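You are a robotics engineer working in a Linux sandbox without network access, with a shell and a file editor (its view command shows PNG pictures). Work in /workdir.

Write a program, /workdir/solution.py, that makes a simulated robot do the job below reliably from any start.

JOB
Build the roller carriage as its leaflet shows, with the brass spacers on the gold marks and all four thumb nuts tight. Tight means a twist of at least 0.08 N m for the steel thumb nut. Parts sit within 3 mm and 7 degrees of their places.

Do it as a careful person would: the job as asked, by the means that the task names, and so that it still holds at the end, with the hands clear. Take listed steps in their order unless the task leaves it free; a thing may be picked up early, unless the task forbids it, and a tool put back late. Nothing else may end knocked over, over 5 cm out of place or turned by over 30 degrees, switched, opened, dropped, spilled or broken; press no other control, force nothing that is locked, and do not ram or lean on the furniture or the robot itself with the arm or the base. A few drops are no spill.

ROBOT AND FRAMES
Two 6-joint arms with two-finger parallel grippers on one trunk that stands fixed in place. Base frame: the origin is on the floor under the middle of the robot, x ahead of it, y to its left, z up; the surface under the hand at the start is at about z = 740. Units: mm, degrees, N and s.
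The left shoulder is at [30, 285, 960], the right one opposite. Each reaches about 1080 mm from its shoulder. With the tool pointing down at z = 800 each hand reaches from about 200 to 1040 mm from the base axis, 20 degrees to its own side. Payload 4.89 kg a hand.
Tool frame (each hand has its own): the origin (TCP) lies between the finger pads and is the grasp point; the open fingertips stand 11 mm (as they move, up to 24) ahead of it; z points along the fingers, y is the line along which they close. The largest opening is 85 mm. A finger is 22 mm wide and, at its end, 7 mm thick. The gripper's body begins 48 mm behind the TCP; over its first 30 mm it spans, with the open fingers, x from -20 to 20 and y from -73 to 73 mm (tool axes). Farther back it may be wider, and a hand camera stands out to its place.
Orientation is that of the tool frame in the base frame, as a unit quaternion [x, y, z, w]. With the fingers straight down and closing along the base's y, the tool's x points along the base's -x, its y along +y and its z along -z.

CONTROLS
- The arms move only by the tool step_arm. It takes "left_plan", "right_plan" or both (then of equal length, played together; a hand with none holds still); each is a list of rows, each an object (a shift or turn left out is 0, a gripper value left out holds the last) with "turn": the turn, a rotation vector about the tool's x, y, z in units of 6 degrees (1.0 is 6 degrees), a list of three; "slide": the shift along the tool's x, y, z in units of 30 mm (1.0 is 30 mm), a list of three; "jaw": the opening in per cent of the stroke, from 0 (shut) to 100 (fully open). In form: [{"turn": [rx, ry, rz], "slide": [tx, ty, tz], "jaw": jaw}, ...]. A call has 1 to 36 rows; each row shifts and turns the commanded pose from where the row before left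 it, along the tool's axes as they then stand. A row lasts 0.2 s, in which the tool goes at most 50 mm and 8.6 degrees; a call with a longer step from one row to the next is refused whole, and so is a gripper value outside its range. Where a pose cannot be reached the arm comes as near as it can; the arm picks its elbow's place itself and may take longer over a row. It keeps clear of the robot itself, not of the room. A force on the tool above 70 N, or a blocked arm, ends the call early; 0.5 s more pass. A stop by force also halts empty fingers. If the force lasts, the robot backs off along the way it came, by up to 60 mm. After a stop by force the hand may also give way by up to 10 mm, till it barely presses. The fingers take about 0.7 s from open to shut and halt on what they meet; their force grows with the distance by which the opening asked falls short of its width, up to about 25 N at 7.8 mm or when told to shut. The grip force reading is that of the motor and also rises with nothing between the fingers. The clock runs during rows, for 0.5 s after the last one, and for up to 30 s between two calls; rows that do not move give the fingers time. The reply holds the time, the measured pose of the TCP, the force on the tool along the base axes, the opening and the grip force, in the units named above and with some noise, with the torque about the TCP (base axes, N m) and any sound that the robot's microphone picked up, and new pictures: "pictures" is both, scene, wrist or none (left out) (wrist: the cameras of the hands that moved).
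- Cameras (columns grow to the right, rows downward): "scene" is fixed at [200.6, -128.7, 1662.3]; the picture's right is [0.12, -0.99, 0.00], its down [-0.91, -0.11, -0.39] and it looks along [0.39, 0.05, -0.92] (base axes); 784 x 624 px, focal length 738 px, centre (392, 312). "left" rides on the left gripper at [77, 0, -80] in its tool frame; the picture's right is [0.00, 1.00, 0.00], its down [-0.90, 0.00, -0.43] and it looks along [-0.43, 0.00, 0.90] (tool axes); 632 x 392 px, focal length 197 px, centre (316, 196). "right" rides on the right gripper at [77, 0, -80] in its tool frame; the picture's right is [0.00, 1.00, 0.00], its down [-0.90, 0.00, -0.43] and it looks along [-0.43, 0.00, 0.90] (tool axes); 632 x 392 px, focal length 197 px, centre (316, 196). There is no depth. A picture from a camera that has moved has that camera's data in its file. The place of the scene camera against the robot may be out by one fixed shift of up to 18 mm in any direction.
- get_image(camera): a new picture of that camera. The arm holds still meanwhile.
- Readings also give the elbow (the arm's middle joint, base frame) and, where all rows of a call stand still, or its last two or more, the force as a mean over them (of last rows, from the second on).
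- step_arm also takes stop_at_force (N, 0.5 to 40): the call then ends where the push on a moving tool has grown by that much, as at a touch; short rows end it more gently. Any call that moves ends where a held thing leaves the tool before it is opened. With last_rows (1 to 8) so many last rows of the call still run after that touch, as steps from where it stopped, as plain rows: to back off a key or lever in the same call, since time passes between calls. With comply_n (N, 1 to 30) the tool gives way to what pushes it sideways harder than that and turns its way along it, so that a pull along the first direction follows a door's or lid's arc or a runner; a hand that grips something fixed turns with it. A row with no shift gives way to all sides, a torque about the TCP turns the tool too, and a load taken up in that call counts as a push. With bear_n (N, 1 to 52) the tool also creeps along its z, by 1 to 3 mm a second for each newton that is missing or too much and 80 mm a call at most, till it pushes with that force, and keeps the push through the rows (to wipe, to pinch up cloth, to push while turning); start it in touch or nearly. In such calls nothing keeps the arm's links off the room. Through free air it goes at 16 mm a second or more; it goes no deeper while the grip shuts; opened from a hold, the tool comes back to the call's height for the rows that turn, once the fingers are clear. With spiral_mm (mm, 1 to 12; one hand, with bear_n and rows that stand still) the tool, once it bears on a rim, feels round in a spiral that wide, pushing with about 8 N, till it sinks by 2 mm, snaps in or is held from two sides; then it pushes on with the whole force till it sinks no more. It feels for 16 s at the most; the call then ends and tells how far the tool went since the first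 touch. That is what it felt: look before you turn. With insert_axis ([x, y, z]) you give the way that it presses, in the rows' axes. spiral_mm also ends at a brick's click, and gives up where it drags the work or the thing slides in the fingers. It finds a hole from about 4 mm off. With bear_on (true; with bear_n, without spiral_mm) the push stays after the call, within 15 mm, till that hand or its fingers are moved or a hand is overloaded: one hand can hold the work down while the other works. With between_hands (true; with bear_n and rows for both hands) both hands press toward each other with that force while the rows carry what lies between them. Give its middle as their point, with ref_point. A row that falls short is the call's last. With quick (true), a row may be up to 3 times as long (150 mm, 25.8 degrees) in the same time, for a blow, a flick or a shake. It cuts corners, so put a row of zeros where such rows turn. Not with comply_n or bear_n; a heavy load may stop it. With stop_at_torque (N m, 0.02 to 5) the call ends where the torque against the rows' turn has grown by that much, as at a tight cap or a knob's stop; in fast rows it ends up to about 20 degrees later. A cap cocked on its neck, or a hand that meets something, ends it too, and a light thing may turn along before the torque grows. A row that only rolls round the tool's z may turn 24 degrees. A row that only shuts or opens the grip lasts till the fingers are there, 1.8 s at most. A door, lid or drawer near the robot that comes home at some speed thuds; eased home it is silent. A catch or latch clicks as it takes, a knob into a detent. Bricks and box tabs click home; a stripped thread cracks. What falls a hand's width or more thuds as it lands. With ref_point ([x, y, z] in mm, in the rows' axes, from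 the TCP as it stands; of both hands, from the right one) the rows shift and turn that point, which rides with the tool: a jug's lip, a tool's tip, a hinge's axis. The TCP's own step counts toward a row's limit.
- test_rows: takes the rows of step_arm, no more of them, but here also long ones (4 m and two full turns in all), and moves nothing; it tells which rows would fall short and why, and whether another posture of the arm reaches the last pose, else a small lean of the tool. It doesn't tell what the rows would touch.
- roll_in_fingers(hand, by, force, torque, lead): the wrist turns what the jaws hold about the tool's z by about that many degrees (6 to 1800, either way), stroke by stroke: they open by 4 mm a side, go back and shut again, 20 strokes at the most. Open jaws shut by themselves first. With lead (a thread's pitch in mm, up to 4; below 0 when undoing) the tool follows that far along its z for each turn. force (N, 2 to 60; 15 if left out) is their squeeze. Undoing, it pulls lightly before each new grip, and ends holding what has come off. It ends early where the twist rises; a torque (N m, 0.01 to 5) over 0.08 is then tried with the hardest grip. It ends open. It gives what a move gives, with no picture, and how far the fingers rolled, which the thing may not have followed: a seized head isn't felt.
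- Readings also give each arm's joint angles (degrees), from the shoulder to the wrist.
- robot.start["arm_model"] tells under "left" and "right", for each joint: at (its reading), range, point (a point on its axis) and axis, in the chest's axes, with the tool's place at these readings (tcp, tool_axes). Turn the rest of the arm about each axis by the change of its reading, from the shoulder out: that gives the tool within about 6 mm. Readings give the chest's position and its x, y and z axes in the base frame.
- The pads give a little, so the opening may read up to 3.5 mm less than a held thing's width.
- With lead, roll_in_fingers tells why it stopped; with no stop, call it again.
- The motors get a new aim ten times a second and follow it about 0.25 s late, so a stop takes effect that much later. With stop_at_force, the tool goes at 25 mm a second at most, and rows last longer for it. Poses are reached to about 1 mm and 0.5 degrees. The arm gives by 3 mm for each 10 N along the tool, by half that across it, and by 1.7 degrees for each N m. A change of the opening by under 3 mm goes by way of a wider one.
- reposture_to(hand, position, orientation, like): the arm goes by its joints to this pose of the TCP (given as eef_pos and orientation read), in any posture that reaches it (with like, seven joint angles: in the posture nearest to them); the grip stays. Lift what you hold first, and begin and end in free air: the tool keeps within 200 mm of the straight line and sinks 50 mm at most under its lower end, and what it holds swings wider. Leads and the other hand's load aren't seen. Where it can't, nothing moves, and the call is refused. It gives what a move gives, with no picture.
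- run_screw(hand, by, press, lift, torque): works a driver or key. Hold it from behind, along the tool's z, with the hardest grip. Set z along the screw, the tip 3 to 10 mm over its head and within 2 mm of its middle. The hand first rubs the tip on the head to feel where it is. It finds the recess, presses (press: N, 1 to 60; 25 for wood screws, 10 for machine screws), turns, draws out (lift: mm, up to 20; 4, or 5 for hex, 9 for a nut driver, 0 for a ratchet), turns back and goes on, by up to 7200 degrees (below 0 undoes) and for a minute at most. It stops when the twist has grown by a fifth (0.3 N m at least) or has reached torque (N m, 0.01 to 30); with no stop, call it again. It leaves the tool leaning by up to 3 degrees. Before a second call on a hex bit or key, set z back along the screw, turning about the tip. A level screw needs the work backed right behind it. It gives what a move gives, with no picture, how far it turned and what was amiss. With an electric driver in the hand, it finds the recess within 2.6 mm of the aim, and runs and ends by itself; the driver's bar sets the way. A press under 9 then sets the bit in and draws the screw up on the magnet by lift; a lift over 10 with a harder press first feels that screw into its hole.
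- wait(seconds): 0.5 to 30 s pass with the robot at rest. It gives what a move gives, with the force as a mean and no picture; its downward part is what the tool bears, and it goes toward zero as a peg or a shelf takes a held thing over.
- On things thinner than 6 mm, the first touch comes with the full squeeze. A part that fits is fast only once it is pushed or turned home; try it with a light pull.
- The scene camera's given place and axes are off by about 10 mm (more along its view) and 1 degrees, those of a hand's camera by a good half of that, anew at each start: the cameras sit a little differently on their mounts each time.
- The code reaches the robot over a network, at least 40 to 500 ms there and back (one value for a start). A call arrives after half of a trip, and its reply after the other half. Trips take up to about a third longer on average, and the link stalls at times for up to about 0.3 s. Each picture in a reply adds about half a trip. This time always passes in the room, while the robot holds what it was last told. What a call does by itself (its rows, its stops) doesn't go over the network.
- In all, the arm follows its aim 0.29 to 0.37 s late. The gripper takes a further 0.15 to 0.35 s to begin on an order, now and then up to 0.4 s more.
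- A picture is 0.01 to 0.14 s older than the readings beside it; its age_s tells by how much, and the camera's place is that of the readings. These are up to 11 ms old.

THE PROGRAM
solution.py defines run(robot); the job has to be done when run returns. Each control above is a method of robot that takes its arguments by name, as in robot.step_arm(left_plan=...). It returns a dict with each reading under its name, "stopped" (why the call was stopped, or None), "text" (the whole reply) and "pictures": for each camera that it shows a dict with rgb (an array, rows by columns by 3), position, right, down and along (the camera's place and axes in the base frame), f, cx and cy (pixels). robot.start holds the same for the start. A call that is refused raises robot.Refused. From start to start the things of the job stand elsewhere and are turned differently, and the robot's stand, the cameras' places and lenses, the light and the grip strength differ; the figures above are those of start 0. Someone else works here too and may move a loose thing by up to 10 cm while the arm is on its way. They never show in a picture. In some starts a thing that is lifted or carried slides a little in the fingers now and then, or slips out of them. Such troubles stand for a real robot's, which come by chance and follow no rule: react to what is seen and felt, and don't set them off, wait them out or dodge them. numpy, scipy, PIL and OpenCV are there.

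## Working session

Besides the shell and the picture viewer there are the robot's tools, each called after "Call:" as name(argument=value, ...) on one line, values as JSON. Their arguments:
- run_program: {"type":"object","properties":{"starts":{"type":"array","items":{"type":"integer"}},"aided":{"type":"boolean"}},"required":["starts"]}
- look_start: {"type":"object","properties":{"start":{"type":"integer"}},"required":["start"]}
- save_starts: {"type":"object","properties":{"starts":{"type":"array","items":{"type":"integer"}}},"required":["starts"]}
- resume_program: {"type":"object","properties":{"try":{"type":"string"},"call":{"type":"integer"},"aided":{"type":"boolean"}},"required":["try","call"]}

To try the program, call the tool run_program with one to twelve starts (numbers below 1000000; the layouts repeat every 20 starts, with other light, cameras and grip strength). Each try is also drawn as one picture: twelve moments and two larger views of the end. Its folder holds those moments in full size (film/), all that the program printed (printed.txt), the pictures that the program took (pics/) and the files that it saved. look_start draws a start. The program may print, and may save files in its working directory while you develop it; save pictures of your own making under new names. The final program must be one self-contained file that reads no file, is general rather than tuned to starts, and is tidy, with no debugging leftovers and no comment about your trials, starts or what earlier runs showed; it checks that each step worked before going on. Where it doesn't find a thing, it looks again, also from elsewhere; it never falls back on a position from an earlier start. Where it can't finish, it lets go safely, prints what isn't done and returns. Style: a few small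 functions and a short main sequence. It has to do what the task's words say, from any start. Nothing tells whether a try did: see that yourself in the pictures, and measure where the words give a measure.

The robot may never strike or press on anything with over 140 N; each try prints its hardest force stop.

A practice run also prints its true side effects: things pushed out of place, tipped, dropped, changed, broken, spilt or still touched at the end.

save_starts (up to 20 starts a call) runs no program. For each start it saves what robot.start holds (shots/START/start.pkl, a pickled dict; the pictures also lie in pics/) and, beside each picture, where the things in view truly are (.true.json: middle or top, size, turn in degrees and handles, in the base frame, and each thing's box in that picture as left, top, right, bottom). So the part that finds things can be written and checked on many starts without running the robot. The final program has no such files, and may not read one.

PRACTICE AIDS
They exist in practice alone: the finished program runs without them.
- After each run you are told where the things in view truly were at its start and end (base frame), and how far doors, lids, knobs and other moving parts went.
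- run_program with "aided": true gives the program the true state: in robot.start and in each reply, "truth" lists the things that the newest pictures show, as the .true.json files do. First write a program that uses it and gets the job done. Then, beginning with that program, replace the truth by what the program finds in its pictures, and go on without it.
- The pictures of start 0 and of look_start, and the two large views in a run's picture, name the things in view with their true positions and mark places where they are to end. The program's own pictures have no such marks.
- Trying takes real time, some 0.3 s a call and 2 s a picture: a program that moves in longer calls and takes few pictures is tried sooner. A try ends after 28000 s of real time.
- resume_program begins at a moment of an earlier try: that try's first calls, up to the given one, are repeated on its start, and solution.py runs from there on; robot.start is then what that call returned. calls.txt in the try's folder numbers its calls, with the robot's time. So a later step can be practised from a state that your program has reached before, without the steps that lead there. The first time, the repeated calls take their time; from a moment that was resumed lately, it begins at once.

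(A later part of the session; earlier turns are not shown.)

```bash
cd /workdir && cat dev/vision.py
```

```text
"""Builds the roller carriage: spacers, rollers and bars go on the plate's studs, then four thumb nuts are tightened.

One hand works at a time, guided by its own camera, which it first calibrates on the plate. Each part is found on the
bench, measured once more in the fingers, and lowered till it is felt on its seat. A part that gets away is sought,
stood up if need be, and taken anew. Lengths are in mm, angles in degrees.
"""
from contextlib import suppress
from dataclasses import dataclass, replace

import cv2
import numpy as np
from scipy import ndimage
from scipy.linalg import eigvalsh
from scipy.optimize import least_squares
from scipy.spatial.transform import Rotation

# ---------------------------------------------------------------- the kit

NOMINAL_BENCH_Z = 740.0
PLATE_HALF = np.array([58.0, 62.0])
PLATE_THICKNESS = 10.0
STUDS = np.array([[-34.0, -40.0], [-34.0, 40.0], [34.0, -40.0], [34.0, 40.0]])  # plain pair, then gold pair
STUD_TOP = 60.0
GOLD_RADIUS = 13.0
LEAFLET_LEAN = 0.36  # how far a leaflet's face falls back for each mm that it rises
UP = np.array([0.0, 0.0, 1.0])
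LIGHT, GREEN = (0.3, 0.5, 0.2), (-1.4, 2.0, -0.6)


def heading(degrees):
    """Level unit vector(s) at that angle from the base's x."""
    angle = np.radians(degrees)
    return np.stack([np.cos(angle), np.sin(angle)], axis=-1)


def turned(xy, degrees):
    c, s = heading(degrees)
    return np.asarray(xy) @ np.array([[c, s], [-s, c]])


def bearing(xy):
    return np.degrees(np.arctan2(xy[1], xy[0]))


def wrapped(degrees, period=360.0):
    return (degrees + period / 2) % period - period / 2


def raised(xy, z):
    """Level coordinates with a height added."""
    xy = np.asarray(xy, float)
    return np.concatenate([xy, np.broadcast_to(z, xy.shape[:-1])[..., None]], axis=-1)


def distance(a, b):
    return np.linalg.norm(np.asarray(a)[..., :2] - np.asarray(b)[..., :2], axis=-1)


@dataclass
class Edge:
    """A closed edge, depth under a top face. rising: the mix of red, green and blue that grows outward, if known."""
    points: np.ndarray
    normals: np.ndarray
    rising: tuple = None
    depth: float = 0.0

    def around(self, xy, yaw, margin=0.0):
        """Its points in the base frame, moved outward by margin."""
        return xy + turned(self.points + margin * self.normals, yaw)


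def circle(radius, centre=(0.0, 0.0), **traits):
    normals = heading(np.linspace(0, 360, int(12 + 4 * radius), endpoint=False))
    return Edge(centre + radius * normals, normals, **traits)


def polygon(apothems, half_sides, **traits):
    points, normals = [], []
    for k, (apothem, half) in enumerate(zip(apothems, half_sides)):
        angle = 360 * k / len(apothems)
        along = np.linspace(-0.85 * half, 0.85 * half, int(5 + half / 2))
        points.append(apothem * heading(angle) + np.outer(along, heading(angle + 90)))
        normals.append(np.tile(heading(angle), (len(along), 1)))
    return Edge(np.vstack(points), np.vstack(normals), **traits)


@dataclass(eq=False)
class Kind:
    name: str
    width: float     # between the fingers
    height: float
    radius: float    # of the circle around it
    symmetry: float  # the least turn that maps it on itself; 0 if it is round
    edges: list      # the outline last


BORE = circle(4.2, rising=LIGHT)
ROUND = Kind("round spacer", 16.2, 12, 8, 0, [BORE, circle(7.9)])
BRASS = Kind("brass spacer", 17, 12, 10, 60, [BORE, polygon([8.4] * 6, [4.4] * 6)])
ROLLER = Kind("guide roller", 31.7, 12, 16, 0, [BORE, circle(9.0), circle(16.1, depth=2.5)])
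BAR = Kind("bridge bar", 22, 9, 53, 180,
           [circle(4.4, (0, y), rising=LIGHT) for y in (-40, 40)] + [polygon([11, 52] * 2, [52, 11] * 2)])
NUT = Kind("thumb nut", 19.7, 14, 10, 0, [circle(3.1, rising=LIGHT), circle(9.7)])
PLATE_RIM = polygon(np.tile(PLATE_HALF, 2), np.tile(PLATE_HALF[::-1], 2), rising=GREEN, depth=1.0)
GOLD_MARKS = [circle(GOLD_RADIUS, stud) for stud in STUDS[2:]]


# ---------------------------------------------------------------- seeing

BENCH_RGB = np.array([95.0, 122.0, 107.0])
REACHES = (10, 6, 3, 1.8, 1.2)  # how far from its supposed place the plate's rim is sought, round by round
OPPONENT = np.array([[0.3, -1.5, 0.0], [0.5, 1.5, 1.0], [0.2, 0.0, -1.0]])


def greenness(rgb):
    """About 1 on the bench, lit or shaded, 0 on grey things and below 0 on warm ones."""
    return (rgb[..., 1] - 0.7 * rgb[..., 0] - 0.3 * rgb[..., 2]) / (rgb.sum(-1) + 10) / 0.07


def warmth(rgb):
    """About 0 on grey things, 0.3 on gold and 0.5 on orange."""
    return (rgb[..., 0] - rgb[..., 2]) / (rgb.sum(-1) + 10)


def is_bench(rgb):
    return (greenness(rgb) > 0.45) & (warmth(rgb) < 0.08)


def is_plate(rgb):
    return ~is_bench(rgb) & (warmth(rgb) < 0.1) & (rgb[..., 1] > 0) & (rgb[..., 1] < BENCH_RGB[1])


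def is_orange(rgb):
    return greenness(rgb) < -1


def is_brassy(rgb):
    return (warmth(rgb) > 0.06) & ~is_orange(rgb)


def is_grey(rgb):
    return (warmth(rgb) <= 0.06) & ~is_bench(rgb)


def white_balanced(rgb):
    """The picture scaled so that the green bench has its usual colour."""
    rgb = rgb.astype(np.float32)
    soft = cv2.blur(rgb, (5, 5))[::4, ::4].reshape(-1, 3)
    soft = soft[(warmth(soft) < 0.1) & (soft[:, 1] > 35)]
    green = greenness(soft)
    bench = soft[green >= np.percentile(green, 95) - 0.35]
    return rgb * (BENCH_RGB / np.median(bench, axis=0)).astype(np.float32)


class View:
    """A hand picture with the camera's pose. mount: its shift from the TCP and its twist, in its own axes."""

    def __init__(self, picture, tcp, mount):
        self.rgb = white_balanced(picture["rgb"])
        self.focal = picture["f"]
        self.centre = np.array([picture["cx"], picture["cy"]]) - 0.5
        self.stated_axes = np.array([picture["right"], picture["down"], picture["along"]]).T
        self.tcp = np.array(tcp, float)
        self.remount(np.r_[(picture["position"] - self.tcp) @ self.stated_axes, 0, 0, 0] if mount is None else mount)

    def remount(self, mount):
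        self.mount = mount
        self.eye = self.tcp + self.stated_axes @ mount[:3]
        self.axes = self.stated_axes @ Rotation.from_rotvec(mount[3:], degrees=True).as_matrix()

    def pixels(self, points):
        local = (points - self.eye) @ self.axes
        return self.centre + self.focal * local[..., :2] / np.maximum(local[..., 2:], 1e-3)

    def on_plane(self, pixels, z):
        rays = raised((pixels - self.centre) / self.focal, 1.0) @ self.axes.T
        return self.eye[:2] + rays[..., :2] * ((z - self.eye[2]) / rays[..., 2])[..., None]

    def colours(self, points):
        """The colours seen at a list or grid of points; black outside the picture."""
        uv = np.clip(self.pixels(points), -9, 9999).astype(np.float32).reshape(len(points), -1, 2)
        return cv2.remap(self.rgb, uv, None, cv2.INTER_CUBIC).clip(0).reshape(points.shape)

    def shows_well(self, points):
        """Which points are near, well inside the picture and clear of the fingers."""
        u, v = (self.pixels(points) - self.centre).T
        return (abs(u) < 230) & (v > -165) & (v < 10) & (distance(points, self.eye) < 220)

    def from_above(self, centre, z, half, cell):
        """A square of the level plane at z, redrawn as a map: its colours and their coordinates."""
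        steps = np.arange(-half, half + cell / 2, cell)
        xy = np.stack(np.meshgrid(centre[0] + steps, centre[1] + steps), axis=-1)
        return self.colours(raised(xy, z)), xy


def trace(view, points, normals, reach, rising):
    """How far along each normal the picture's edge lies from its point; NaN where there is none."""
    cell = 0.1 if reach < 3 else 0.3
    steps = np.arange(-reach - 8 * cell, reach + 8.5 * cell, cell)
    rgb = view.colours(points[:, None] + raised(normals, 0.0)[:, None] * steps[:, None])
    tones = (rgb @ rising).clip(10) if rising else rgb @ OPPONENT
    slope = ndimage.gaussian_filter1d(tones, 3, axis=1, order=1)[:, 8:-8] / cell
    strength = slope if rising else np.linalg.norm(slope, axis=2)
    peak = strength.argmax(axis=1)
    clear = (peak > 0) & (peak < strength.shape[1] - 1) & (strength.max(axis=1) > 4) & (rgb.sum(2).min(1) > 0)
    gaps = steps[8:-8][peak]
    if rising is GREEN:
        clear &= is_plate(view.colours(points + raised(normals * (gaps[:, None] - 2.5), 0.0)))
    return np.where(clear, gaps, np.nan)


def placed(edge, view, xy, yaw, z):
    """The edge's points and normals in the base frame. Of the plate, it is the outline as the camera sees it."""
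    points, normals = edge.around(xy, yaw), turned(edge.normals, yaw)
    depth = edge.depth
    if edge is PLATE_RIM:
        depth = np.where(((view.eye[:2] - points) * normals).sum(1) > 0, PLATE_THICKNESS - depth, depth)
    return raised(points, z - depth), normals


@dataclass(eq=False)
class Sighting:
    xy: np.ndarray
    yaw: float
    support: float      # the share of its edges seen where they should be, in the direction where it is least
    growth: np.ndarray  # by how much each edge looks wider than it should
    kind: Kind = None
    awry: bool = False  # whether it lies otherwise than flat on the bench
    ground: float = 0   # height of what it lies on
    turns: int = 0      # quarter turns that it takes to stand it up

    def rim(self, margin):
        return self.kind.edges[-1].around(self.xy, self.yaw, margin)


def fit(view, edges, xy, yaw, z, reaches=(1.8, 1.2, 1.0), firmness=2.0):
    """Shift and turn a top face at height z till its edges lie on those of the picture."""
    xy, growth = np.array(xy, float), np.zeros(len(edges))
    for reach in reaches:
        rows, gaps = [], []
        for k, edge in enumerate(edges):
            points, normals = placed(edge, view, xy, yaw, z)
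            lever = (turned(points[:, :2] - xy, 90) * normals).sum(1) * np.radians(1)
            rows.append(np.column_stack([normals, lever, np.tile(np.eye(len(edges))[k], (len(points), 1))]))
            points += raised(normals * growth[k], 0.0)
            gaps.append(growth[k] + trace(view, points, normals, reach, edge.rising))
        rows, gaps = np.vstack(rows), np.nan_to_num(np.concatenate(gaps), nan=1e3)
        stiffness, change = np.diag([0.1, 0.1, 1e-4] + [firmness] * len(edges)), np.r_[0, 0, 0, growth]
        for scale in np.geomspace(reach, reach / 3, 6):
            weighted = rows.T / (1 + ((gaps - rows @ change) / scale) ** 2) ** 2
            change = np.linalg.solve(weighted @ rows + stiffness, weighted @ gaps)
        xy, yaw, growth = xy + change[:2], yaw + change[2], change[3:]
    pixel = np.linalg.norm(view.eye - raised(xy, z)) / view.focal
    agrees, normals = abs(gaps - rows @ change) < 0.25 + 0.25 * pixel, rows[:, :2]
    support = eigvalsh(normals[agrees].T @ normals[agrees], normals.T @ normals)[0]
    return Sighting(xy, yaw, support, growth)


def fit_plate(view, xy, yaw, bench_z, reaches=REACHES, firmness=1e3):
    return fit(view, [PLATE_RIM], xy, yaw, bench_z + PLATE_THICKNESS, reaches, firmness)


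def spot_plate(view, bench_z):
    """The picture's best likeness of a plate with bench all round it: how good it is, its middle, a side's yaw."""
    rgb, xy = view.from_above(view.tcp, bench_z + PLATE_THICKNESS, 450, 3)
    bench = is_bench(rgb).astype(np.float32)
    body = (is_plate(rgb) | is_orange(rgb)).astype(np.float32)
    window = xy[:67, :67] - xy[33, 33]
    guesses = []
    for yaw in range(0, 90, 5):
        out = abs(turned(window, -yaw)).max(-1) - PLATE_HALF.mean()
        inside, around = out < -4, (out > 4) & (out < 14)
        score = cv2.filter2D(body, -1, inside / inside.sum()) * cv2.filter2D(bench, -1, around / around.sum())
        guesses.append((score.max(), xy.reshape(-1, 2)[score.argmax()], yaw))
    return max(guesses, key=lambda guess: guess[0])


def points_to_gold(view, plate, bench_z):
    rings = plate.xy + turned(STUDS[:, None] + circle(0.7 * GOLD_RADIUS).points, plate.yaw)
    behind, ahead = (warmth(view.colours(raised(rings, bench_z + PLATE_THICKNESS))) > 0.12).reshape(2, -1).mean(1)
    return ahead > behind + 0.3


def find_plate(view, bench_z, former=None):
    """The plate in a close picture, or None. Its yaw points to the gold marks, or follows a former sighting's."""
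    _, middle, yaw = spot_plate(view, bench_z)
    fits = [fit_plate(view, middle, yaw + turn, bench_z, (18, *REACHES), firmness=2) for turn in range(0, 360, 90)]
    plates = [plate for plate in fits if plate.support > 0.25
              and (abs(wrapped(plate.yaw - former.yaw)) <= 90 if former else points_to_gold(view, plate, bench_z))]
    return max(plates, key=lambda plate: plate.support, default=None)


def calibrate(views, plate, bench_z):
    """From several views of the plate: the camera's mount, the bench's height, the plate's place and yaw."""
    guess = solution = np.r_[views[0].mount, bench_z, plate.xy, plate.yaw]
    leeway = np.r_[[8] * 3, [2] * 3, 5, [1e3] * 3]

    def misfit(state, marks):
        gaps = [(state - guess) / leeway * 0.2]
        for view, edge, found, pixels in marks:
            view.remount(state[:6])
            points, normals = placed(edge, view, state[7:9], state[9], state[6] + PLATE_THICKNESS)
            seen = view.on_plane(pixels, points[found, 2])
            gaps.append(((seen - points[found, :2]) * normals[found]).sum(1))
        return np.concatenate(gaps)

    for reaches in ((20, 12, 7, 4), (3, 1.5), (1.5,)):
        marks, top = [], solution[6] + PLATE_THICKNESS
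        for view in views:
            view.remount(solution[:6])
            seen = fit_plate(view, solution[7:9], solution[9], solution[6], reaches, firmness=2)
            for edge in [PLATE_RIM] + GOLD_MARKS:
                points, normals = placed(edge, view, seen.xy, seen.yaw, top)
                gaps = trace(view, points, normals, 1.5 * reaches[-1], edge.rising)
                found = ~np.isnan(gaps)
                marks.append((view, edge, found, view.pixels((points + raised(normals * gaps[:, None], 0.0))[found])))
        solution = least_squares(misfit, solution, args=(marks,), loss="cauchy", f_scale=reaches[-1] / 5).x
    return solution[:6], solution[6], solution[7:9], solution[9]


def printed_sheets(rgb):
    """Where a map shows large sheets of paper. Their print tells them from the floor."""
    paper = ~is_bench(rgb) & (warmth(rgb) < 0.1) & (rgb @ LIGHT > 135)
    sheets, _ = ndimage.label(ndimage.binary_opening(ndimage.binary_fill_holes(paper), iterations=7))
    return (sheets > 0) & (np.bincount(sheets.ravel(), ndimage.binary_erosion(~paper).ravel()) > 100)[sheets]


def fences(xy, inside):
    """Lines ax + by + c = 0 that fence those places off from a point, where ax + by + c is below 0."""
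    lines = []
    while len(xy):
        ranges = distance(xy, inside)
        post = xy[(ranges < ranges.min() + 25) & (distance(xy, xy[ranges.argmin()]) < 200)].mean(0)
        normal = heading(bearing(post - inside))
        lines.append((*normal, 10 - post @ normal))
        xy = xy[(xy - post) @ normal < -40]
    return np.reshape(lines, (-1, 3))


def edge_directions(rgb):
    """The direction of the edge in each cell of a map as a doubled angle (cos, sin), fading where it is plain."""
    tones = cv2.GaussianBlur(np.log(rgb + 20) @ OPPONENT.astype(np.float32), (0, 0), 0.7)
    down, across = np.gradient(tones, axis=(0, 1))
    slope = across + 1j * down
    return (slope ** 2).sum(2) / ((abs(slope) ** 2).sum(2) + 0.04 ** 2)


def likeness(directions, edges, yaw):
    """How well the edges, turned by yaw, agree with the map's around each of its millimetre cells."""
    points = turned(np.vstack([edge.points for edge in edges]), yaw).round().astype(int)
    normals = turned(np.vstack([edge.normals for edge in edges]), yaw) @ [1, 1j]
    half = abs(points).max()
    stencil = np.zeros((2 * half + 1,) * 2, np.complex64)
    np.add.at(stencil, (points[:, 1] + half, points[:, 0] + half), normals ** 2 / len(points))
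    return cv2.filter2D(directions.real, -1, stencil.real) + cv2.filter2D(directions.imag, -1, stencil.imag)


def matches(view, kind, centre, half, z):
    """Where, in a square around centre, the picture shows the top of such a part at height z."""
    rgb, xy = view.from_above(centre, z, int(half + kind.radius + 3), 1)
    directions = edge_directions(rgb)
    yaws = np.arange(0, kind.symmetry or 1, 150 / kind.radius)
    scores = np.array([likeness(directions, kind.edges, yaw) for yaw in yaws])
    best = scores.max(0) * (abs(xy - centre[:2]).max(2) <= half)
    found = []
    for cell in zip(*np.nonzero((best == ndimage.maximum_filter(best, 15)) & (best > 0.42))):
        seen = fit(view, kind.edges, xy[cell], yaws[scores[(slice(None), *cell)].argmax()], z)
        seen.kind = kind
        seen.support = (seen.support + best[cell]) / 2 - 0.3 * (abs(seen.growth) - 0.5).clip(0).sum()
        found.append(seen)
    return found


def looks_right(view, part, top):
    """Whether the part's top has the colour of its kind, and the bench or its tape shows beside it."""
    beside = view.colours(raised(part.rim(3), top))
    face = np.median(view.colours(raised(part.xy + circle(6).points, top)), axis=0)
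    coloured = {BAR: True, BRASS: is_brassy(face)}.get(part.kind, warmth(face) < 0.06 and greenness(face) < 0.6)
    return coloured and np.mean(greenness(beside) > 0.45) > 0.3


def is_upturned(view, nut, top):
    """Whether a close picture shows a thumb nut's collar in place of its even top."""
    light = ndimage.uniform_filter1d(view.colours(raised(nut.xy + circle(6.5).points, top)) @ LIGHT, 3, mode="wrap")
    return nut.support - 4 * light.std() / light.mean() < 0.42


def find_parts(view, kinds, centre, half, bench_z):
    """The parts of those kinds that lie flat on the bench in a square around centre."""
    parts = []
    found = [seen for kind in kinds for seen in matches(view, kind, centre, half, bench_z + kind.height)
             if seen.support > 0.55 and looks_right(view, seen, bench_z + kind.height)]
    for seen in sorted(found, key=lambda seen: -seen.support):
        if all(distance(seen.xy, part.xy) > 14 for part in parts):
            parts.append(seen)
    return parts


@dataclass
class Solid:
    """Something that stands on the bench: its outline and how high it reaches."""
    outline: Edge
    xy: np.ndarray
    yaw: float
    height: float

    def covers(self, xy):
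        limits = (self.outline.points * self.outline.normals).sum(1)
        return (turned(xy - self.xy, -self.yaw) @ self.outline.normals.T < limits).all(-1)

    def silhouette(self, view, bench_z, margin):
        rim = self.outline.around(self.xy, self.yaw, margin)
        corners = view.pixels(np.vstack([raised(rim, bench_z + z) for z in (min(self.height, 10), self.height)]))
        hull = cv2.convexHull(corners.clip(-9999, 9999).round().astype(np.int32))
        return cv2.fillConvexPoly(np.zeros(view.rgb.shape[:2], np.uint8), hull, 1) > 0


def heights(solids, xy):
    return np.max([solid.height * solid.covers(xy) for solid in solids], axis=0)


def loose_patches(view, kind, solids, bench_z):
    """The pixels of each patch in that kind's colour that lies amid bench or plate and is none of the known solids."""
    plate, *known = solids
    free, ground = np.ones(view.rgb.shape[:2], bool), is_bench(view.rgb) | plate.silhouette(view, bench_z, 0)
    for solid in known:
        ground |= (shape := solid.silhouette(view, bench_z, 1.5))
        if (solid.outline is BAR.edges[-1]) == (kind is BAR):
            free &= ~shape
    light = view.rgb @ LIGHT
    black = light[plate.silhouette(view, bench_z, -3) & free & is_plate(view.rgb)]
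    grey = is_grey(view.rgb) & (light > 1.3 * (np.percentile(black, 80) if len(black) else 45))
    coloured = {BAR: is_orange(view.rgb), BRASS: is_brassy(view.rgb)}.get(kind, grey)
    patches, count = ndimage.label(ndimage.binary_opening(ndimage.binary_fill_holes(coloured & free), iterations=2))
    for patch in (patches == label + 1 for label in range(count)):
        if ground[ndimage.binary_dilation(patch, iterations=6) & ~patch].mean() > 0.4:
            yield np.argwhere(patch)[:, ::-1]


def find_on_gold(view, plate, bench_z):
    """Brass spacers that stand beside a stud on its gold mark, where their colour doesn't show."""
    studs = plate.xy + turned(STUDS[2:], plate.yaw)
    return [replace(seen, awry=True, ground=PLATE_THICKNESS)
            for seen in matches(view, BRASS, plate.xy, 80, bench_z + PLATE_THICKNESS + BRASS.height)
            if seen.support > 0.6 and 9 < distance(studs, seen.xy).min() < 25]


def find_strays(view, kind, solids, bench_z):
    """Patches with the colour and size of such a part in any position, on the bench or on top of the solids."""
    strays = find_on_gold(view, solids[0], bench_z) if kind is BRASS else []
    for pixels in loose_patches(view, kind, solids, bench_z):
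        for ground in sorted({0, *(solid.height for solid in solids)}, reverse=True):
            spread = view.on_plane(pixels, bench_z + ground + 10)
            if np.median(heights(solids, spread[::7])) >= ground:
                break
        xy, sides, yaw = cv2.minAreaRect(spread.astype(np.float32))
        middle = raised(xy, bench_z + ground + 10)
        slant = np.linalg.norm(view.eye - middle) / (view.eye - middle)[2]
        longest = (1.05 * np.hypot(2 * kind.radius, kind.height) + 1) * slant * (1.25 if kind is BAR else 1)
        if view.shows_well(middle) and min(sides) > 0.8 * kind.height and 1.2 * kind.radius < max(sides) < longest:
            yaw += 90 * ((sides[0] < sides[1]) != (kind is BAR))
            toppled = min(sides) < (kind.width + kind.height) / 2
            strays.append(Sighting(middle[:2], yaw, 0, np.sort(sides), kind, True, ground, int(toppled)))
    return strays
```

```bash
cd /workdir && cat dev/motion.py
```

```text
from vision import *

# ---------------------------------------------------------------- moving

FINGERTIP = np.array([0.0, 0.0, 24.0])  # from the TCP, in the tool's axes
POINTING_DOWN = Rotation.from_quat([0, 1, 0, 0])
ARM_BASES = {"right": (60.0, -420.0), "left": (60.0, 420.0)}
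UPRIGHT_REACH = 885.0  # from an arm's base, with the fingers straight down
WRIST_LENGTH = 280.0
CLEAR_Z = 1076.0  # fingertips above everything on the bench
TOUCH = 5.0  # N
FINGER_ROOM = 16.0  # how much wider than a part the fingers open to take it
EMPTY = 9.0  # fingers closer than this hold no part
ASTRAY = 15.0  # a hand that ends farther than this from its aim has been given another by the robot


class Trouble(Exception):
    """A step didn't work, but may do so when it is begun anew."""


class Failure(Exception):
    """The job can't be finished."""


def pose(xy, z, yaw, lean=0.0, cant=0.0):
    """A hand's pose: the point between its fingertips, its yaw, and how far the fingers point ahead and aside."""
    return np.array([xy[0], xy[1], z, yaw, lean, cant], float)


def attitude(at):
    return Rotation.from_euler("ZYX", at[3:] * [1, -1, -1], degrees=True) * POINTING_DOWN


def row(start, end):
    """The row of step_arm that leads from one pose to the next."""
    turn = attitude(start).inv() * attitude(end)
    slide = attitude(start).inv().apply(end[:3] - start[:3]) + FINGERTIP - turn.apply(FINGERTIP)
    return {"slide": (slide / 30).round(6).tolist(), "turn": (turn.as_rotvec(degrees=True) / 6).round(6).tolist()}


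class Hand:
    """One arm. aim is the pose it was last told, at the pose it measures."""

    def __init__(self, robot, side):
        self.robot, self.side, self.base = robot, side, np.array(ARM_BASES[side])
        self.mount = None
        self.taken_at = None  # the pose in which it took the part that it holds
        self.lost_along = None  # the way on which it has just lost one
        self.read(robot.start)
        self.aim = self.at

    def read(self, reply):
        self.tcp = np.array(reply[f"{self.side}_eef_pos"], float)
        self.opening, self.joints = reply[f"{self.side}_gripper_width"], reply[f"{self.side}_joint angles"]
        rotation = Rotation.from_quat(reply[f"{self.side}_orientation"])
        yaw, lean, cant = (rotation * POINTING_DOWN.inv()).as_euler("ZYX", degrees=True) * [1, -1, -1]
        tip = self.tcp + rotation.apply(FINGERTIP)
        self.at = pose(tip, tip[2], self.facing(tip) + wrapped(yaw - self.facing(tip)), lean, cant)

    def facing(self, xy):
        """The yaw there at which the wrist is mid-way in its range and the camera is on the robot's side."""
        return bearing(xy[:2] - self.base)

    def homeward(self, xy):
        """A yaw there that heads past the robot on this arm's side, with the camera on the far side."""
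        return self.facing(xy) + 135 * np.sign(self.base[1])

    def reaching(self, xy, z, yaw):
        """The pose there, with no more lean than it takes to reach so far."""
        lean = np.degrees(max(distance(xy, self.base) - UPRIGHT_REACH, 0) / WRIST_LENGTH)
        return pose(xy, z, yaw, min(lean / max(heading(yaw - self.facing(xy))[0], 0.5), 25))

    def send(self, rows, goal=None, **options):
        reply = self.robot.step_arm(**{f"{self.side}_plan": rows}, **options)
        self.read(reply)
        goal = self.aim if goal is None else goal
        if "row's line" in (reply["stopped"] or ""):
            goal = pose(self.aim, self.at[2], *self.aim[3:])
        elif reply["stopped"] or "out of reach" in reply["text"] or np.linalg.norm(goal[:3] - self.at[:3]) > ASTRAY:
            goal = self.at
        self.aim = goal
        if self.taken_at is not None and self.opening < EMPTY:
            self.lose("the part has slipped out of the fingers")
        return reply

    def lose(self, reason):
        """Give the held part up for lost. The fingers open, since they may have shut on a stud in its stead."""
        self.lost_along = np.linspace(self.taken_at[:2], self.at[:2], 12)
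        self.release()
        raise Trouble(reason)

    def settle(self):
        """Give the aim as an absolute pose, so that the errors of relative rows don't add up."""
        rotation = attitude(self.aim)
        position = self.aim[:3] - rotation.apply(FINGERTIP)
        with suppress(self.robot.Refused):
            self.read(self.robot.reposture_to(hand=self.side, position=position.tolist(),
                                              orientation=rotation.as_quat().tolist(), like=self.joints))

    def move(self, goal, step=45.0, swing=7.5, **stop):
        """Go straight to a pose, by step mm and swing degrees a row. True if the stop asked for ended the move."""
        span = goal - self.aim
        count = int(max(np.linalg.norm(span[:3]) / step, np.linalg.norm(span[3:]) / swing)) + 1
        path = np.linspace(self.aim, goal, count + 1)
        for first in range(1, count + 1, 36):
            leg = [self.aim, *path[first:first + 36]]
            stopped = self.send([row(*pair) for pair in zip(leg, leg[1:])], leg[-1], **stop)["stopped"]
            if stopped and "left the tool" in stopped:  # late news of a loss that is already known
                return self.move(goal, step, swing, **stop)
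            if stopped and not stop:
                raise Trouble(stopped)
            if stopped:
                return True
        return False

    def shift(self, z=0.0, yaw=0.0, **options):
        return self.move(self.aim + pose((0, 0), z, yaw), **options)

    def rise_to(self, z, step=20.0):
        if z > self.aim[2] + 2:
            self.shift(z=z - self.aim[2], step=step)

    def travel(self, goal, step=45.0):
        """Go up, across and down to a pose."""
        self.rise_to(goal[2], step)
        if self.aim[2] > goal[2] + 20:
            self.move(pose(goal, self.aim[2], *goal[3:]), step)
        self.move(goal, step)

    def lower_to(self, z, step=2.0):
        """Go straight down; true if it touched something on the way."""
        return self.shift(z=z - self.aim[2], step=step, stop_at_force=TOUCH)

    def feel_in(self):
        """Let the held part feel its way down from the rim that it stands on."""
        self.send([{}], bear_n=6, spiral_mm=3, insert_axis=attitude(self.at).inv().apply(-UP).tolist())
        self.aim = self.at

    def open_to(self, width):
        self.send([{"jaw": min(width / 0.85, 100)}])

    def holds(self, kind, anyhow=False):
        """Whether the opening is that of such a part, held across its width or anyhow."""
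        if anyhow:
            return EMPTY < self.opening < np.hypot(kind.width, kind.height) + 3
        return -2 < self.opening - kind.width < 3

    def grip(self, kind, anyhow=False):
        self.open_to(0)
        if not self.holds(kind, anyhow):
            self.release()
            raise Trouble(f"the fingers missed the {kind.name}")
        self.taken_at = pose(self.aim, self.at[2], *self.aim[3:])

    def release(self, room=FINGER_ROOM):
        self.taken_at = None
        self.open_to(self.opening + room)

    def look(self):
        picture = self.send([{}], pictures="wrist")["pictures"][self.side]
        return View(picture, self.tcp, self.mount)

    def park(self):
        self.travel(pose(self.base + (280, 0), CLEAR_Z, 0))
```

```bash
cd /workdir && sed -n 1,290p dev/job.py
```

```text
from motion import *

# ---------------------------------------------------------------- finding things

TRAVEL = STUD_TOP + 12  # height of the fingertips over the bench on the way
LOOKOUTS = [((430, 0), 0), ((610, 0), 20), ((520, -200), 15), ((520, 200), 15), ((330, -100), 0)]  # place, lean
MAP_CELL = 5
MAP = np.stack(np.meshgrid(np.arange(0.0, 1201, MAP_CELL), np.arange(-600.0, 601, MAP_CELL)), axis=-1)
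CAMERA_OFFSET = 77.0
CALIBRATION_POSES = [  # yaw, lean, cant; the plate's middle from the fingertips, in the tool's axes
    ((-50, 0, 0), (57, 60, 86)), ((-100, 0, 0), (57, 0, 64)), ((-30, 0, 15), (57, 0, 86)), ((20, 18, 0), (57, 0, 96)),
    ((70, 0, -15), (57, 0, 86)), ((140, 0, 0), (57, 0, 64)), ((80, 0, 0), (57, -60, 86))]


class Workplace:
    """The hands and what they have seen: the bench, the plate and the loose parts."""

    def __init__(self, robot):
        self.hands = [Hand(robot, side) for side in ARM_BASES]
        self.hand = self.hands[0]
        self.bench_z = NOMINAL_BENCH_Z
        self.bare = np.zeros(MAP.shape[:2], bool)  # where the bench has been seen
        self.leaflets = np.empty((0, 3))  # the lines behind which they stand
        self.plate = None
        self.parts = []
        self.mounted = []  # steps of the leaflet
        self.trails = {}  # for each kind of part, the places where one may have been lost
        self.misses = []  # where the hand has gone for a part in vain since it last got one

    def on_plate(self, xy):
        return self.plate.xy + turned(xy, self.plate.yaw)

    def close_up(self, xy):
        """Look for the plate from above that place. Gives the picture, or None if it isn't in it."""
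        self.hand.travel(self.hand.reaching(xy + (72, 0), self.bench_z + 160, 0))
        view = self.hand.look()
        plate = find_plate(view, self.bench_z, self.plate)
        self.plate = plate or self.plate
        return plate and view

    def overviews(self):
        """Pictures of the bench from high up."""
        for xy, lean in LOOKOUTS:
            self.hand.travel(pose(xy, CLEAR_Z, 0, lean))
            yield self.hand.look()

    def survey(self):
        """Look over the bench till the plate is found. Gives a close picture of it."""
        guesses = []
        for view in self.overviews():
            guesses = sorted(guesses + [spot_plate(view, self.bench_z)], key=lambda guess: guess[0])
            if len(guesses) > 1 and guesses[-1][0] > 0.5 and (view := self.close_up(guesses.pop()[1])):
                return view
        raise Trouble("the plate is nowhere to be seen")

    def calibrate_camera(self):
        """Learn how the working hand's camera sits, from views of the plate from all sides."""
        hand = self.hand
        mirror = np.sign(-hand.base[1])
        hand.open_to(0)
        for _ in range(3):
            views = [self.plate and self.close_up(self.plate.xy) or self.survey()]
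            for angles, offset in CALIBRATION_POSES:
                goal = pose(self.plate.xy, self.bench_z + PLATE_THICKNESS, *np.multiply(angles, (mirror, 1, mirror)))
                goal[:3] -= attitude(goal).apply(np.multiply(offset, (1, mirror, 1)))
                hand.move(goal)
                views.append(hand.look())
            mount, bench_z, xy, yaw = calibrate(views, self.plate, self.bench_z)
            plates = [fit_plate(view, xy, yaw, bench_z) for view in views]
            if np.median([plate.support for plate in plates]) > 0.25 and all(
                    distance(plate.xy, xy) < 1.5 for plate in plates):
                hand.mount, self.bench_z, self.plate.xy, self.plate.yaw = mount, bench_z, xy, yaw
                return
        raise Trouble("the views of the plate don't agree")

    def map_bench(self):
        """Learn where the bench is bare and where the leaflets stand on it."""
        paper = False
        for view in self.overviews():
            rgb = view.colours(raised(MAP, self.bench_z))
            self.bare |= ndimage.binary_erosion(is_bench(rgb))
            paper |= printed_sheets(rgb)
        self.leaflets = fences(MAP[paper & ~ndimage.binary_dilation(self.bare)], self.plate.xy)

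    def past_leaflets(self, xy):
        """How far a place lies beyond the foot of the leaflets; below 0 in front of them."""
        return (raised(xy, 1.0) @ self.leaflets.T).max(-1, initial=-np.inf)

    def spots(self, least_room, spacing):
        """Bare places in front of the leaflets, and how much room there is around each."""
        free = self.bare & (self.past_leaflets(MAP) < 0) & (distance(MAP, self.plate.xy) < 540)
        free[free] = heights(self.solids(), MAP[free]) == 0
        every = (slice(None, None, spacing // MAP_CELL),) * 2
        room = MAP_CELL * ndimage.distance_transform_edt(free)[every]
        return MAP[every][room >= least_room], room[room >= least_room]

    def hand_for(self, xy):
        """The hand to work there, ready for it and with the other one out of its way."""
        best = min(self.hands, key=lambda hand: max(distance(xy, hand.base), UPRIGHT_REACH))
        if best is not self.hand:
            self.hand.park()
            self.hand = best
        if best.mount is None:
            self.calibrate_camera()
        return best

    def look_over(self, place):
        """Bring the hand above a place on the plate, square to it and with the camera over it. Gives the picture."""
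        hand, xy = self.hand, self.on_plate(place)
        outward = [place * (1, 0), place * (0, 1)] if place[1] else [(0, -1), (0, 1)]
        aside = min((wrapped(self.plate.yaw + bearing(way) - hand.facing(xy)) for way in outward), key=abs)
        _, _, z, _, lean, _ = pose(xy, self.bench_z, 0) if hand.taken_at is None else hand.taken_at
        hand.travel(pose(xy, z + TRAVEL, hand.facing(xy) + aside, lean), step=30)
        hand.settle()
        return hand.look()

    def check_plate(self, place):
        """Measure the plate anew from above that place, or else from farther off. Gives the picture from the place."""
        view = self.look_over(place)
        plate = max((fit_plate(view, self.plate.xy, self.plate.yaw, self.bench_z, REACHES[first:]) for first in (0, 2)),
                    key=lambda seen: seen.support)
        if plate.support > 0.25:
            self.plate = plate
            return view
        if not self.close_up(self.plate.xy):
            self.survey()
        return self.look_over(place)

    def solids(self):
        """The plate, then all that is known to be on it and around it."""
        plate = self.plate
        return ([Solid(outline, plate.xy, plate.yaw, PLATE_THICKNESS) for outline in [PLATE_RIM] + GOLD_MARKS]
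                + [Solid(circle(4, stud), plate.xy, plate.yaw, STUD_TOP) for stud in STUDS]
                + [Solid(step.kind.edges[-1], self.on_plate(step.place), plate.yaw, step.seat + step.kind.height)
                   for step in self.mounted]
                + [Solid(part.kind.edges[-1], part.xy, part.yaw, part.kind.height) for part in self.parts])

    def misses_at(self, xy):
        return sum(distance(xy, miss) < 10 for miss in self.misses)

    def note_parts(self, view, centre, half):
        """Remember the flat parts in the picture, but none that leans on the plate or has been missed twice."""
        kinds = dict.fromkeys(step.kind for step in LEAFLET[len(self.mounted):])
        seen = [part for part in find_parts(view, kinds, centre, half, self.bench_z)
                if self.misses_at(part.xy) < 2 and not self.solids()[0].covers(part.rim(-3)).any()]
        near = distance(MAP, view.eye) < 200
        self.bare |= near & ndimage.binary_erosion(is_bench(view.colours(raised(MAP, self.bench_z))))
        self.parts = seen + [old for old in self.parts if all(distance(old.xy, new.xy) > 14 for new in seen)]
        return seen

    def note_trail(self, kind, places):
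        self.trails[kind] = [*self.trails.get(kind, []), *places]

    def off_trail(self, kind, xy):
        return np.min([distance(xy, place) for place in self.trails.get(kind, [self.plate.xy])], axis=0)

    def strays(self, view, kind):
        """What may be a lost part in the picture, where a hand can get at it. Only the small ones roll far."""
        return [stray for stray in find_strays(view, kind, self.solids(), self.bench_z)
                if self.off_trail(kind, stray.xy) < (90 if kind in (ROLLER, BAR) else 400)
                and self.past_leaflets(stray.xy) < 45 and self.misses_at(stray.xy) < 5]

    def examine(self, view, kind):
        """Look straight down on what may be a lost part in the picture. Gives the first that lies awry, or None."""
        for guess in self.strays(view, kind) if kind in self.trails else []:
            hand = self.hand_for(guess.xy)
            yaw = hand.homeward(guess.xy)
            yaw = min(yaw, 2 * hand.facing(guess.xy) - yaw,
                      key=lambda yaw: max(self.past_leaflets(guess.xy + CAMERA_OFFSET * heading(yaw)), -30))
            hand.travel(pose(guess.xy + CAMERA_OFFSET * heading(yaw), self.bench_z + TRAVEL + 15, yaw))
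            close = hand.look()
            self.note_parts(close, guess.xy, 100)
            for stray in self.strays(close, kind):
                if distance(stray.xy, guess.xy) < 30:
                    return stray

    def stray_on_plate(self, kind):
        return self.examine(self.close_up(self.plate.xy) or self.survey(), kind)

    def search(self, kind, askew):
        """Pictures of the whole bench, beginning where such a part is most likely to be."""
        spots, _ = self.spots(least_room=15, spacing=40)
        while len(spots):
            spot = spots[self.off_trail(kind, spots).argmin()]
            hand = self.hand if distance(spot, self.hand.base) < UPRIGHT_REACH + 60 else self.hand_for(spot)
            hand.travel(hand.reaching(spot, self.bench_z + 136, hand.facing(spot) + askew) + pose((0, 0), 0, 0, 8))
            view = hand.look()
            yield view
            spots = spots[(distance(spots, spot) > 45) & ~view.shows_well(raised(spots, self.bench_z))]
        yield self.close_up(self.plate.xy) or self.survey()
        self.misses.clear()  # with nothing better in sight, those places deserve another try

    def locate(self, kind):
        """A loose part of that kind, in whatever position. If none is known, the bench is searched twice over."""
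        views = (view for askew in (0, 40) for view in self.search(kind, askew))
        while not (known := [part for part in self.parts if part.kind is kind]):
            if not (view := next(views, None)):
                raise Failure(f"no {kind.name} is to be seen within reach")
            self.note_parts(view, view.eye, 260)
            if stray := self.examine(view, kind):
                return stray
        return max(known, key=lambda part: part.support)


# ---------------------------------------------------------------- taking parts from the bench

def grip_pose(work, hand, view, part):
    """The yaw, and the shift along the fingers' width, that leave the most room for the hand around the part."""
    kind, facing = part.kind, hand.facing(part.xy)
    tips = [(x, side * (kind.width / 2 + y), 2) for x in range(-12, 13, 4) for y in range(7, 22, 3) for side in (-1, 1)]
    knuckles = [(x, side * (kind.width / 2 + y), 36) for x in range(-20, 21, 5) for y in range(5, 46, 5)
                for side in (-1, 1)]
    line_of_sight = [(-x, y, STUD_TOP) for x in (45, 60) for y in (-15, 0, 15)]
    camera = [(-CAMERA_OFFSET - 25, y, 85) for y in (-40, 40)]
    underside = np.array(tips + line_of_sight + knuckles + camera)
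    leeway = max(9, 0.6 * kind.radius) if part.awry else 6
    options = np.array([(facing + wrapped(part.yaw + turn - facing, 180), shift)
                        for turn in range(0, 180, 10) for shift in np.linspace(-leeway, leeway, 7)])
    places = np.array([part.xy + turned(underside[:, :2] + (shift, 0), yaw) for yaw, shift in options])
    below, (yaws, shifts) = heights(work.solids(), places), options.T
    unknown = (below == 0) & ~is_bench(view.colours(raised(places, work.bench_z)))
    askew = abs(wrapped(part.yaw + 90 - yaws, 180 if part.awry else kind.symmetry or 10))
    shove = (work.past_leaflets(places) - LEAFLET_LEAN * underside[:, 2]).max(1).clip(0)
    cost = (((below > part.ground + underside[:, 2]).sum(1) + shove) / 10
            + unknown[:, :len(tips + line_of_sight)].mean(1)
            + 0.06 * abs(shifts) / leeway + (askew if kind is BAR else 0.4 * (askew > 1))
            + abs(yaws - facing) / (900 if distance(part.xy, hand.base) < UPRIGHT_REACH else 100))
    return options[cost.argmin()]


def look_at(work, hand, part):
    """See the part afresh from where the hand is. Gives the picture and the new sighting."""
    view = hand.look()
    work.parts.remove(part)
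    for seen in work.note_parts(view, part.xy, 120):
        if seen.kind is part.kind and distance(seen.xy, part.xy) < 8:
            return view, seen
    raise Trouble(f"the {part.kind.name} isn't as it was seen before")


def drag_free(work, hand, view, part):
    """Press the shut fingers on a part that they can't get around and draw it into the open; that ends the try."""
    way = max(circle(25).points, key=lambda way: is_bench(view.colours(raised(part.rim(20) + way, work.bench_z))).sum())
    hand.rise_to(work.bench_z + 25)
    hand.open_to(0)
    hand.lower_to(work.bench_z + 2)
    hand.shift(z=-1.5)
    hand.move(hand.aim + pose(way, 0, 0), step=3, stop_at_force=2 * TOUCH)
    raise Trouble(f"the {part.kind.name} had to be drawn clear")


def pick(work, hand, part):
    """Grip a part that lies flat on the bench. Gives the part as last seen."""
    facing = hand.facing(part.xy)
    yaw = facing + wrapped(part.yaw + 90 - facing, part.kind.symmetry or 10)
    hand.travel(hand.reaching(part.xy, work.bench_z + TRAVEL, yaw))
    view, part = look_at(work, hand, part)
    yaw, shift = grip_pose(work, hand, view, part)
    hand.travel(hand.reaching(part.xy + shift * heading(yaw), work.bench_z + 30, yaw), step=12)
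    close_view, closer = look_at(work, hand, part)
    if part.kind is NUT and is_upturned(close_view, closer, top := work.bench_z + NUT.height):
        closer.xy, closer.turns = fit(close_view, NUT.edges[:1], closer.xy, 0, top, REACHES[2:]).xy, 2
    yaw += wrapped(closer.yaw - part.yaw, 60) if part.kind.symmetry else 0
    hand.move(hand.reaching(closer.xy + shift * heading(yaw), work.bench_z + 22, yaw), step=3)
    low = work.bench_z + 2.2 + 11 * heading(hand.aim[4])[1]
    if hand.lower_to(low, step=2.5) and hand.at[2] > low + 2.5:
        drag_free(work, hand, view, closer)
    work.parts.remove(closer)
    hand.grip(part.kind)
    return closer


def pick_stray(work, hand, part):
    """Grip a part that lies awry, as deep down as the fingers get. Gives the part."""
    view = hand.look()
    yaw, shift = grip_pose(work, hand, view, part)
    hand.travel(hand.reaching(part.xy + shift * heading(yaw), work.bench_z + TRAVEL, yaw))
    hand.settle()
    if hand.lower_to(work.bench_z + part.ground + 2, step=3):
        hand.shift(z=1)
        hand.open_to(0)
        if hand.opening < 3:
            drag_free(work, hand, view, part)
    hand.grip(part.kind, anyhow=True)
    if hand.shift(z=6, step=0.6, stop_at_force=3):
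        hand.release()
        raise Trouble(f"what looked like a {part.kind.name} isn't loose")
    return part
```

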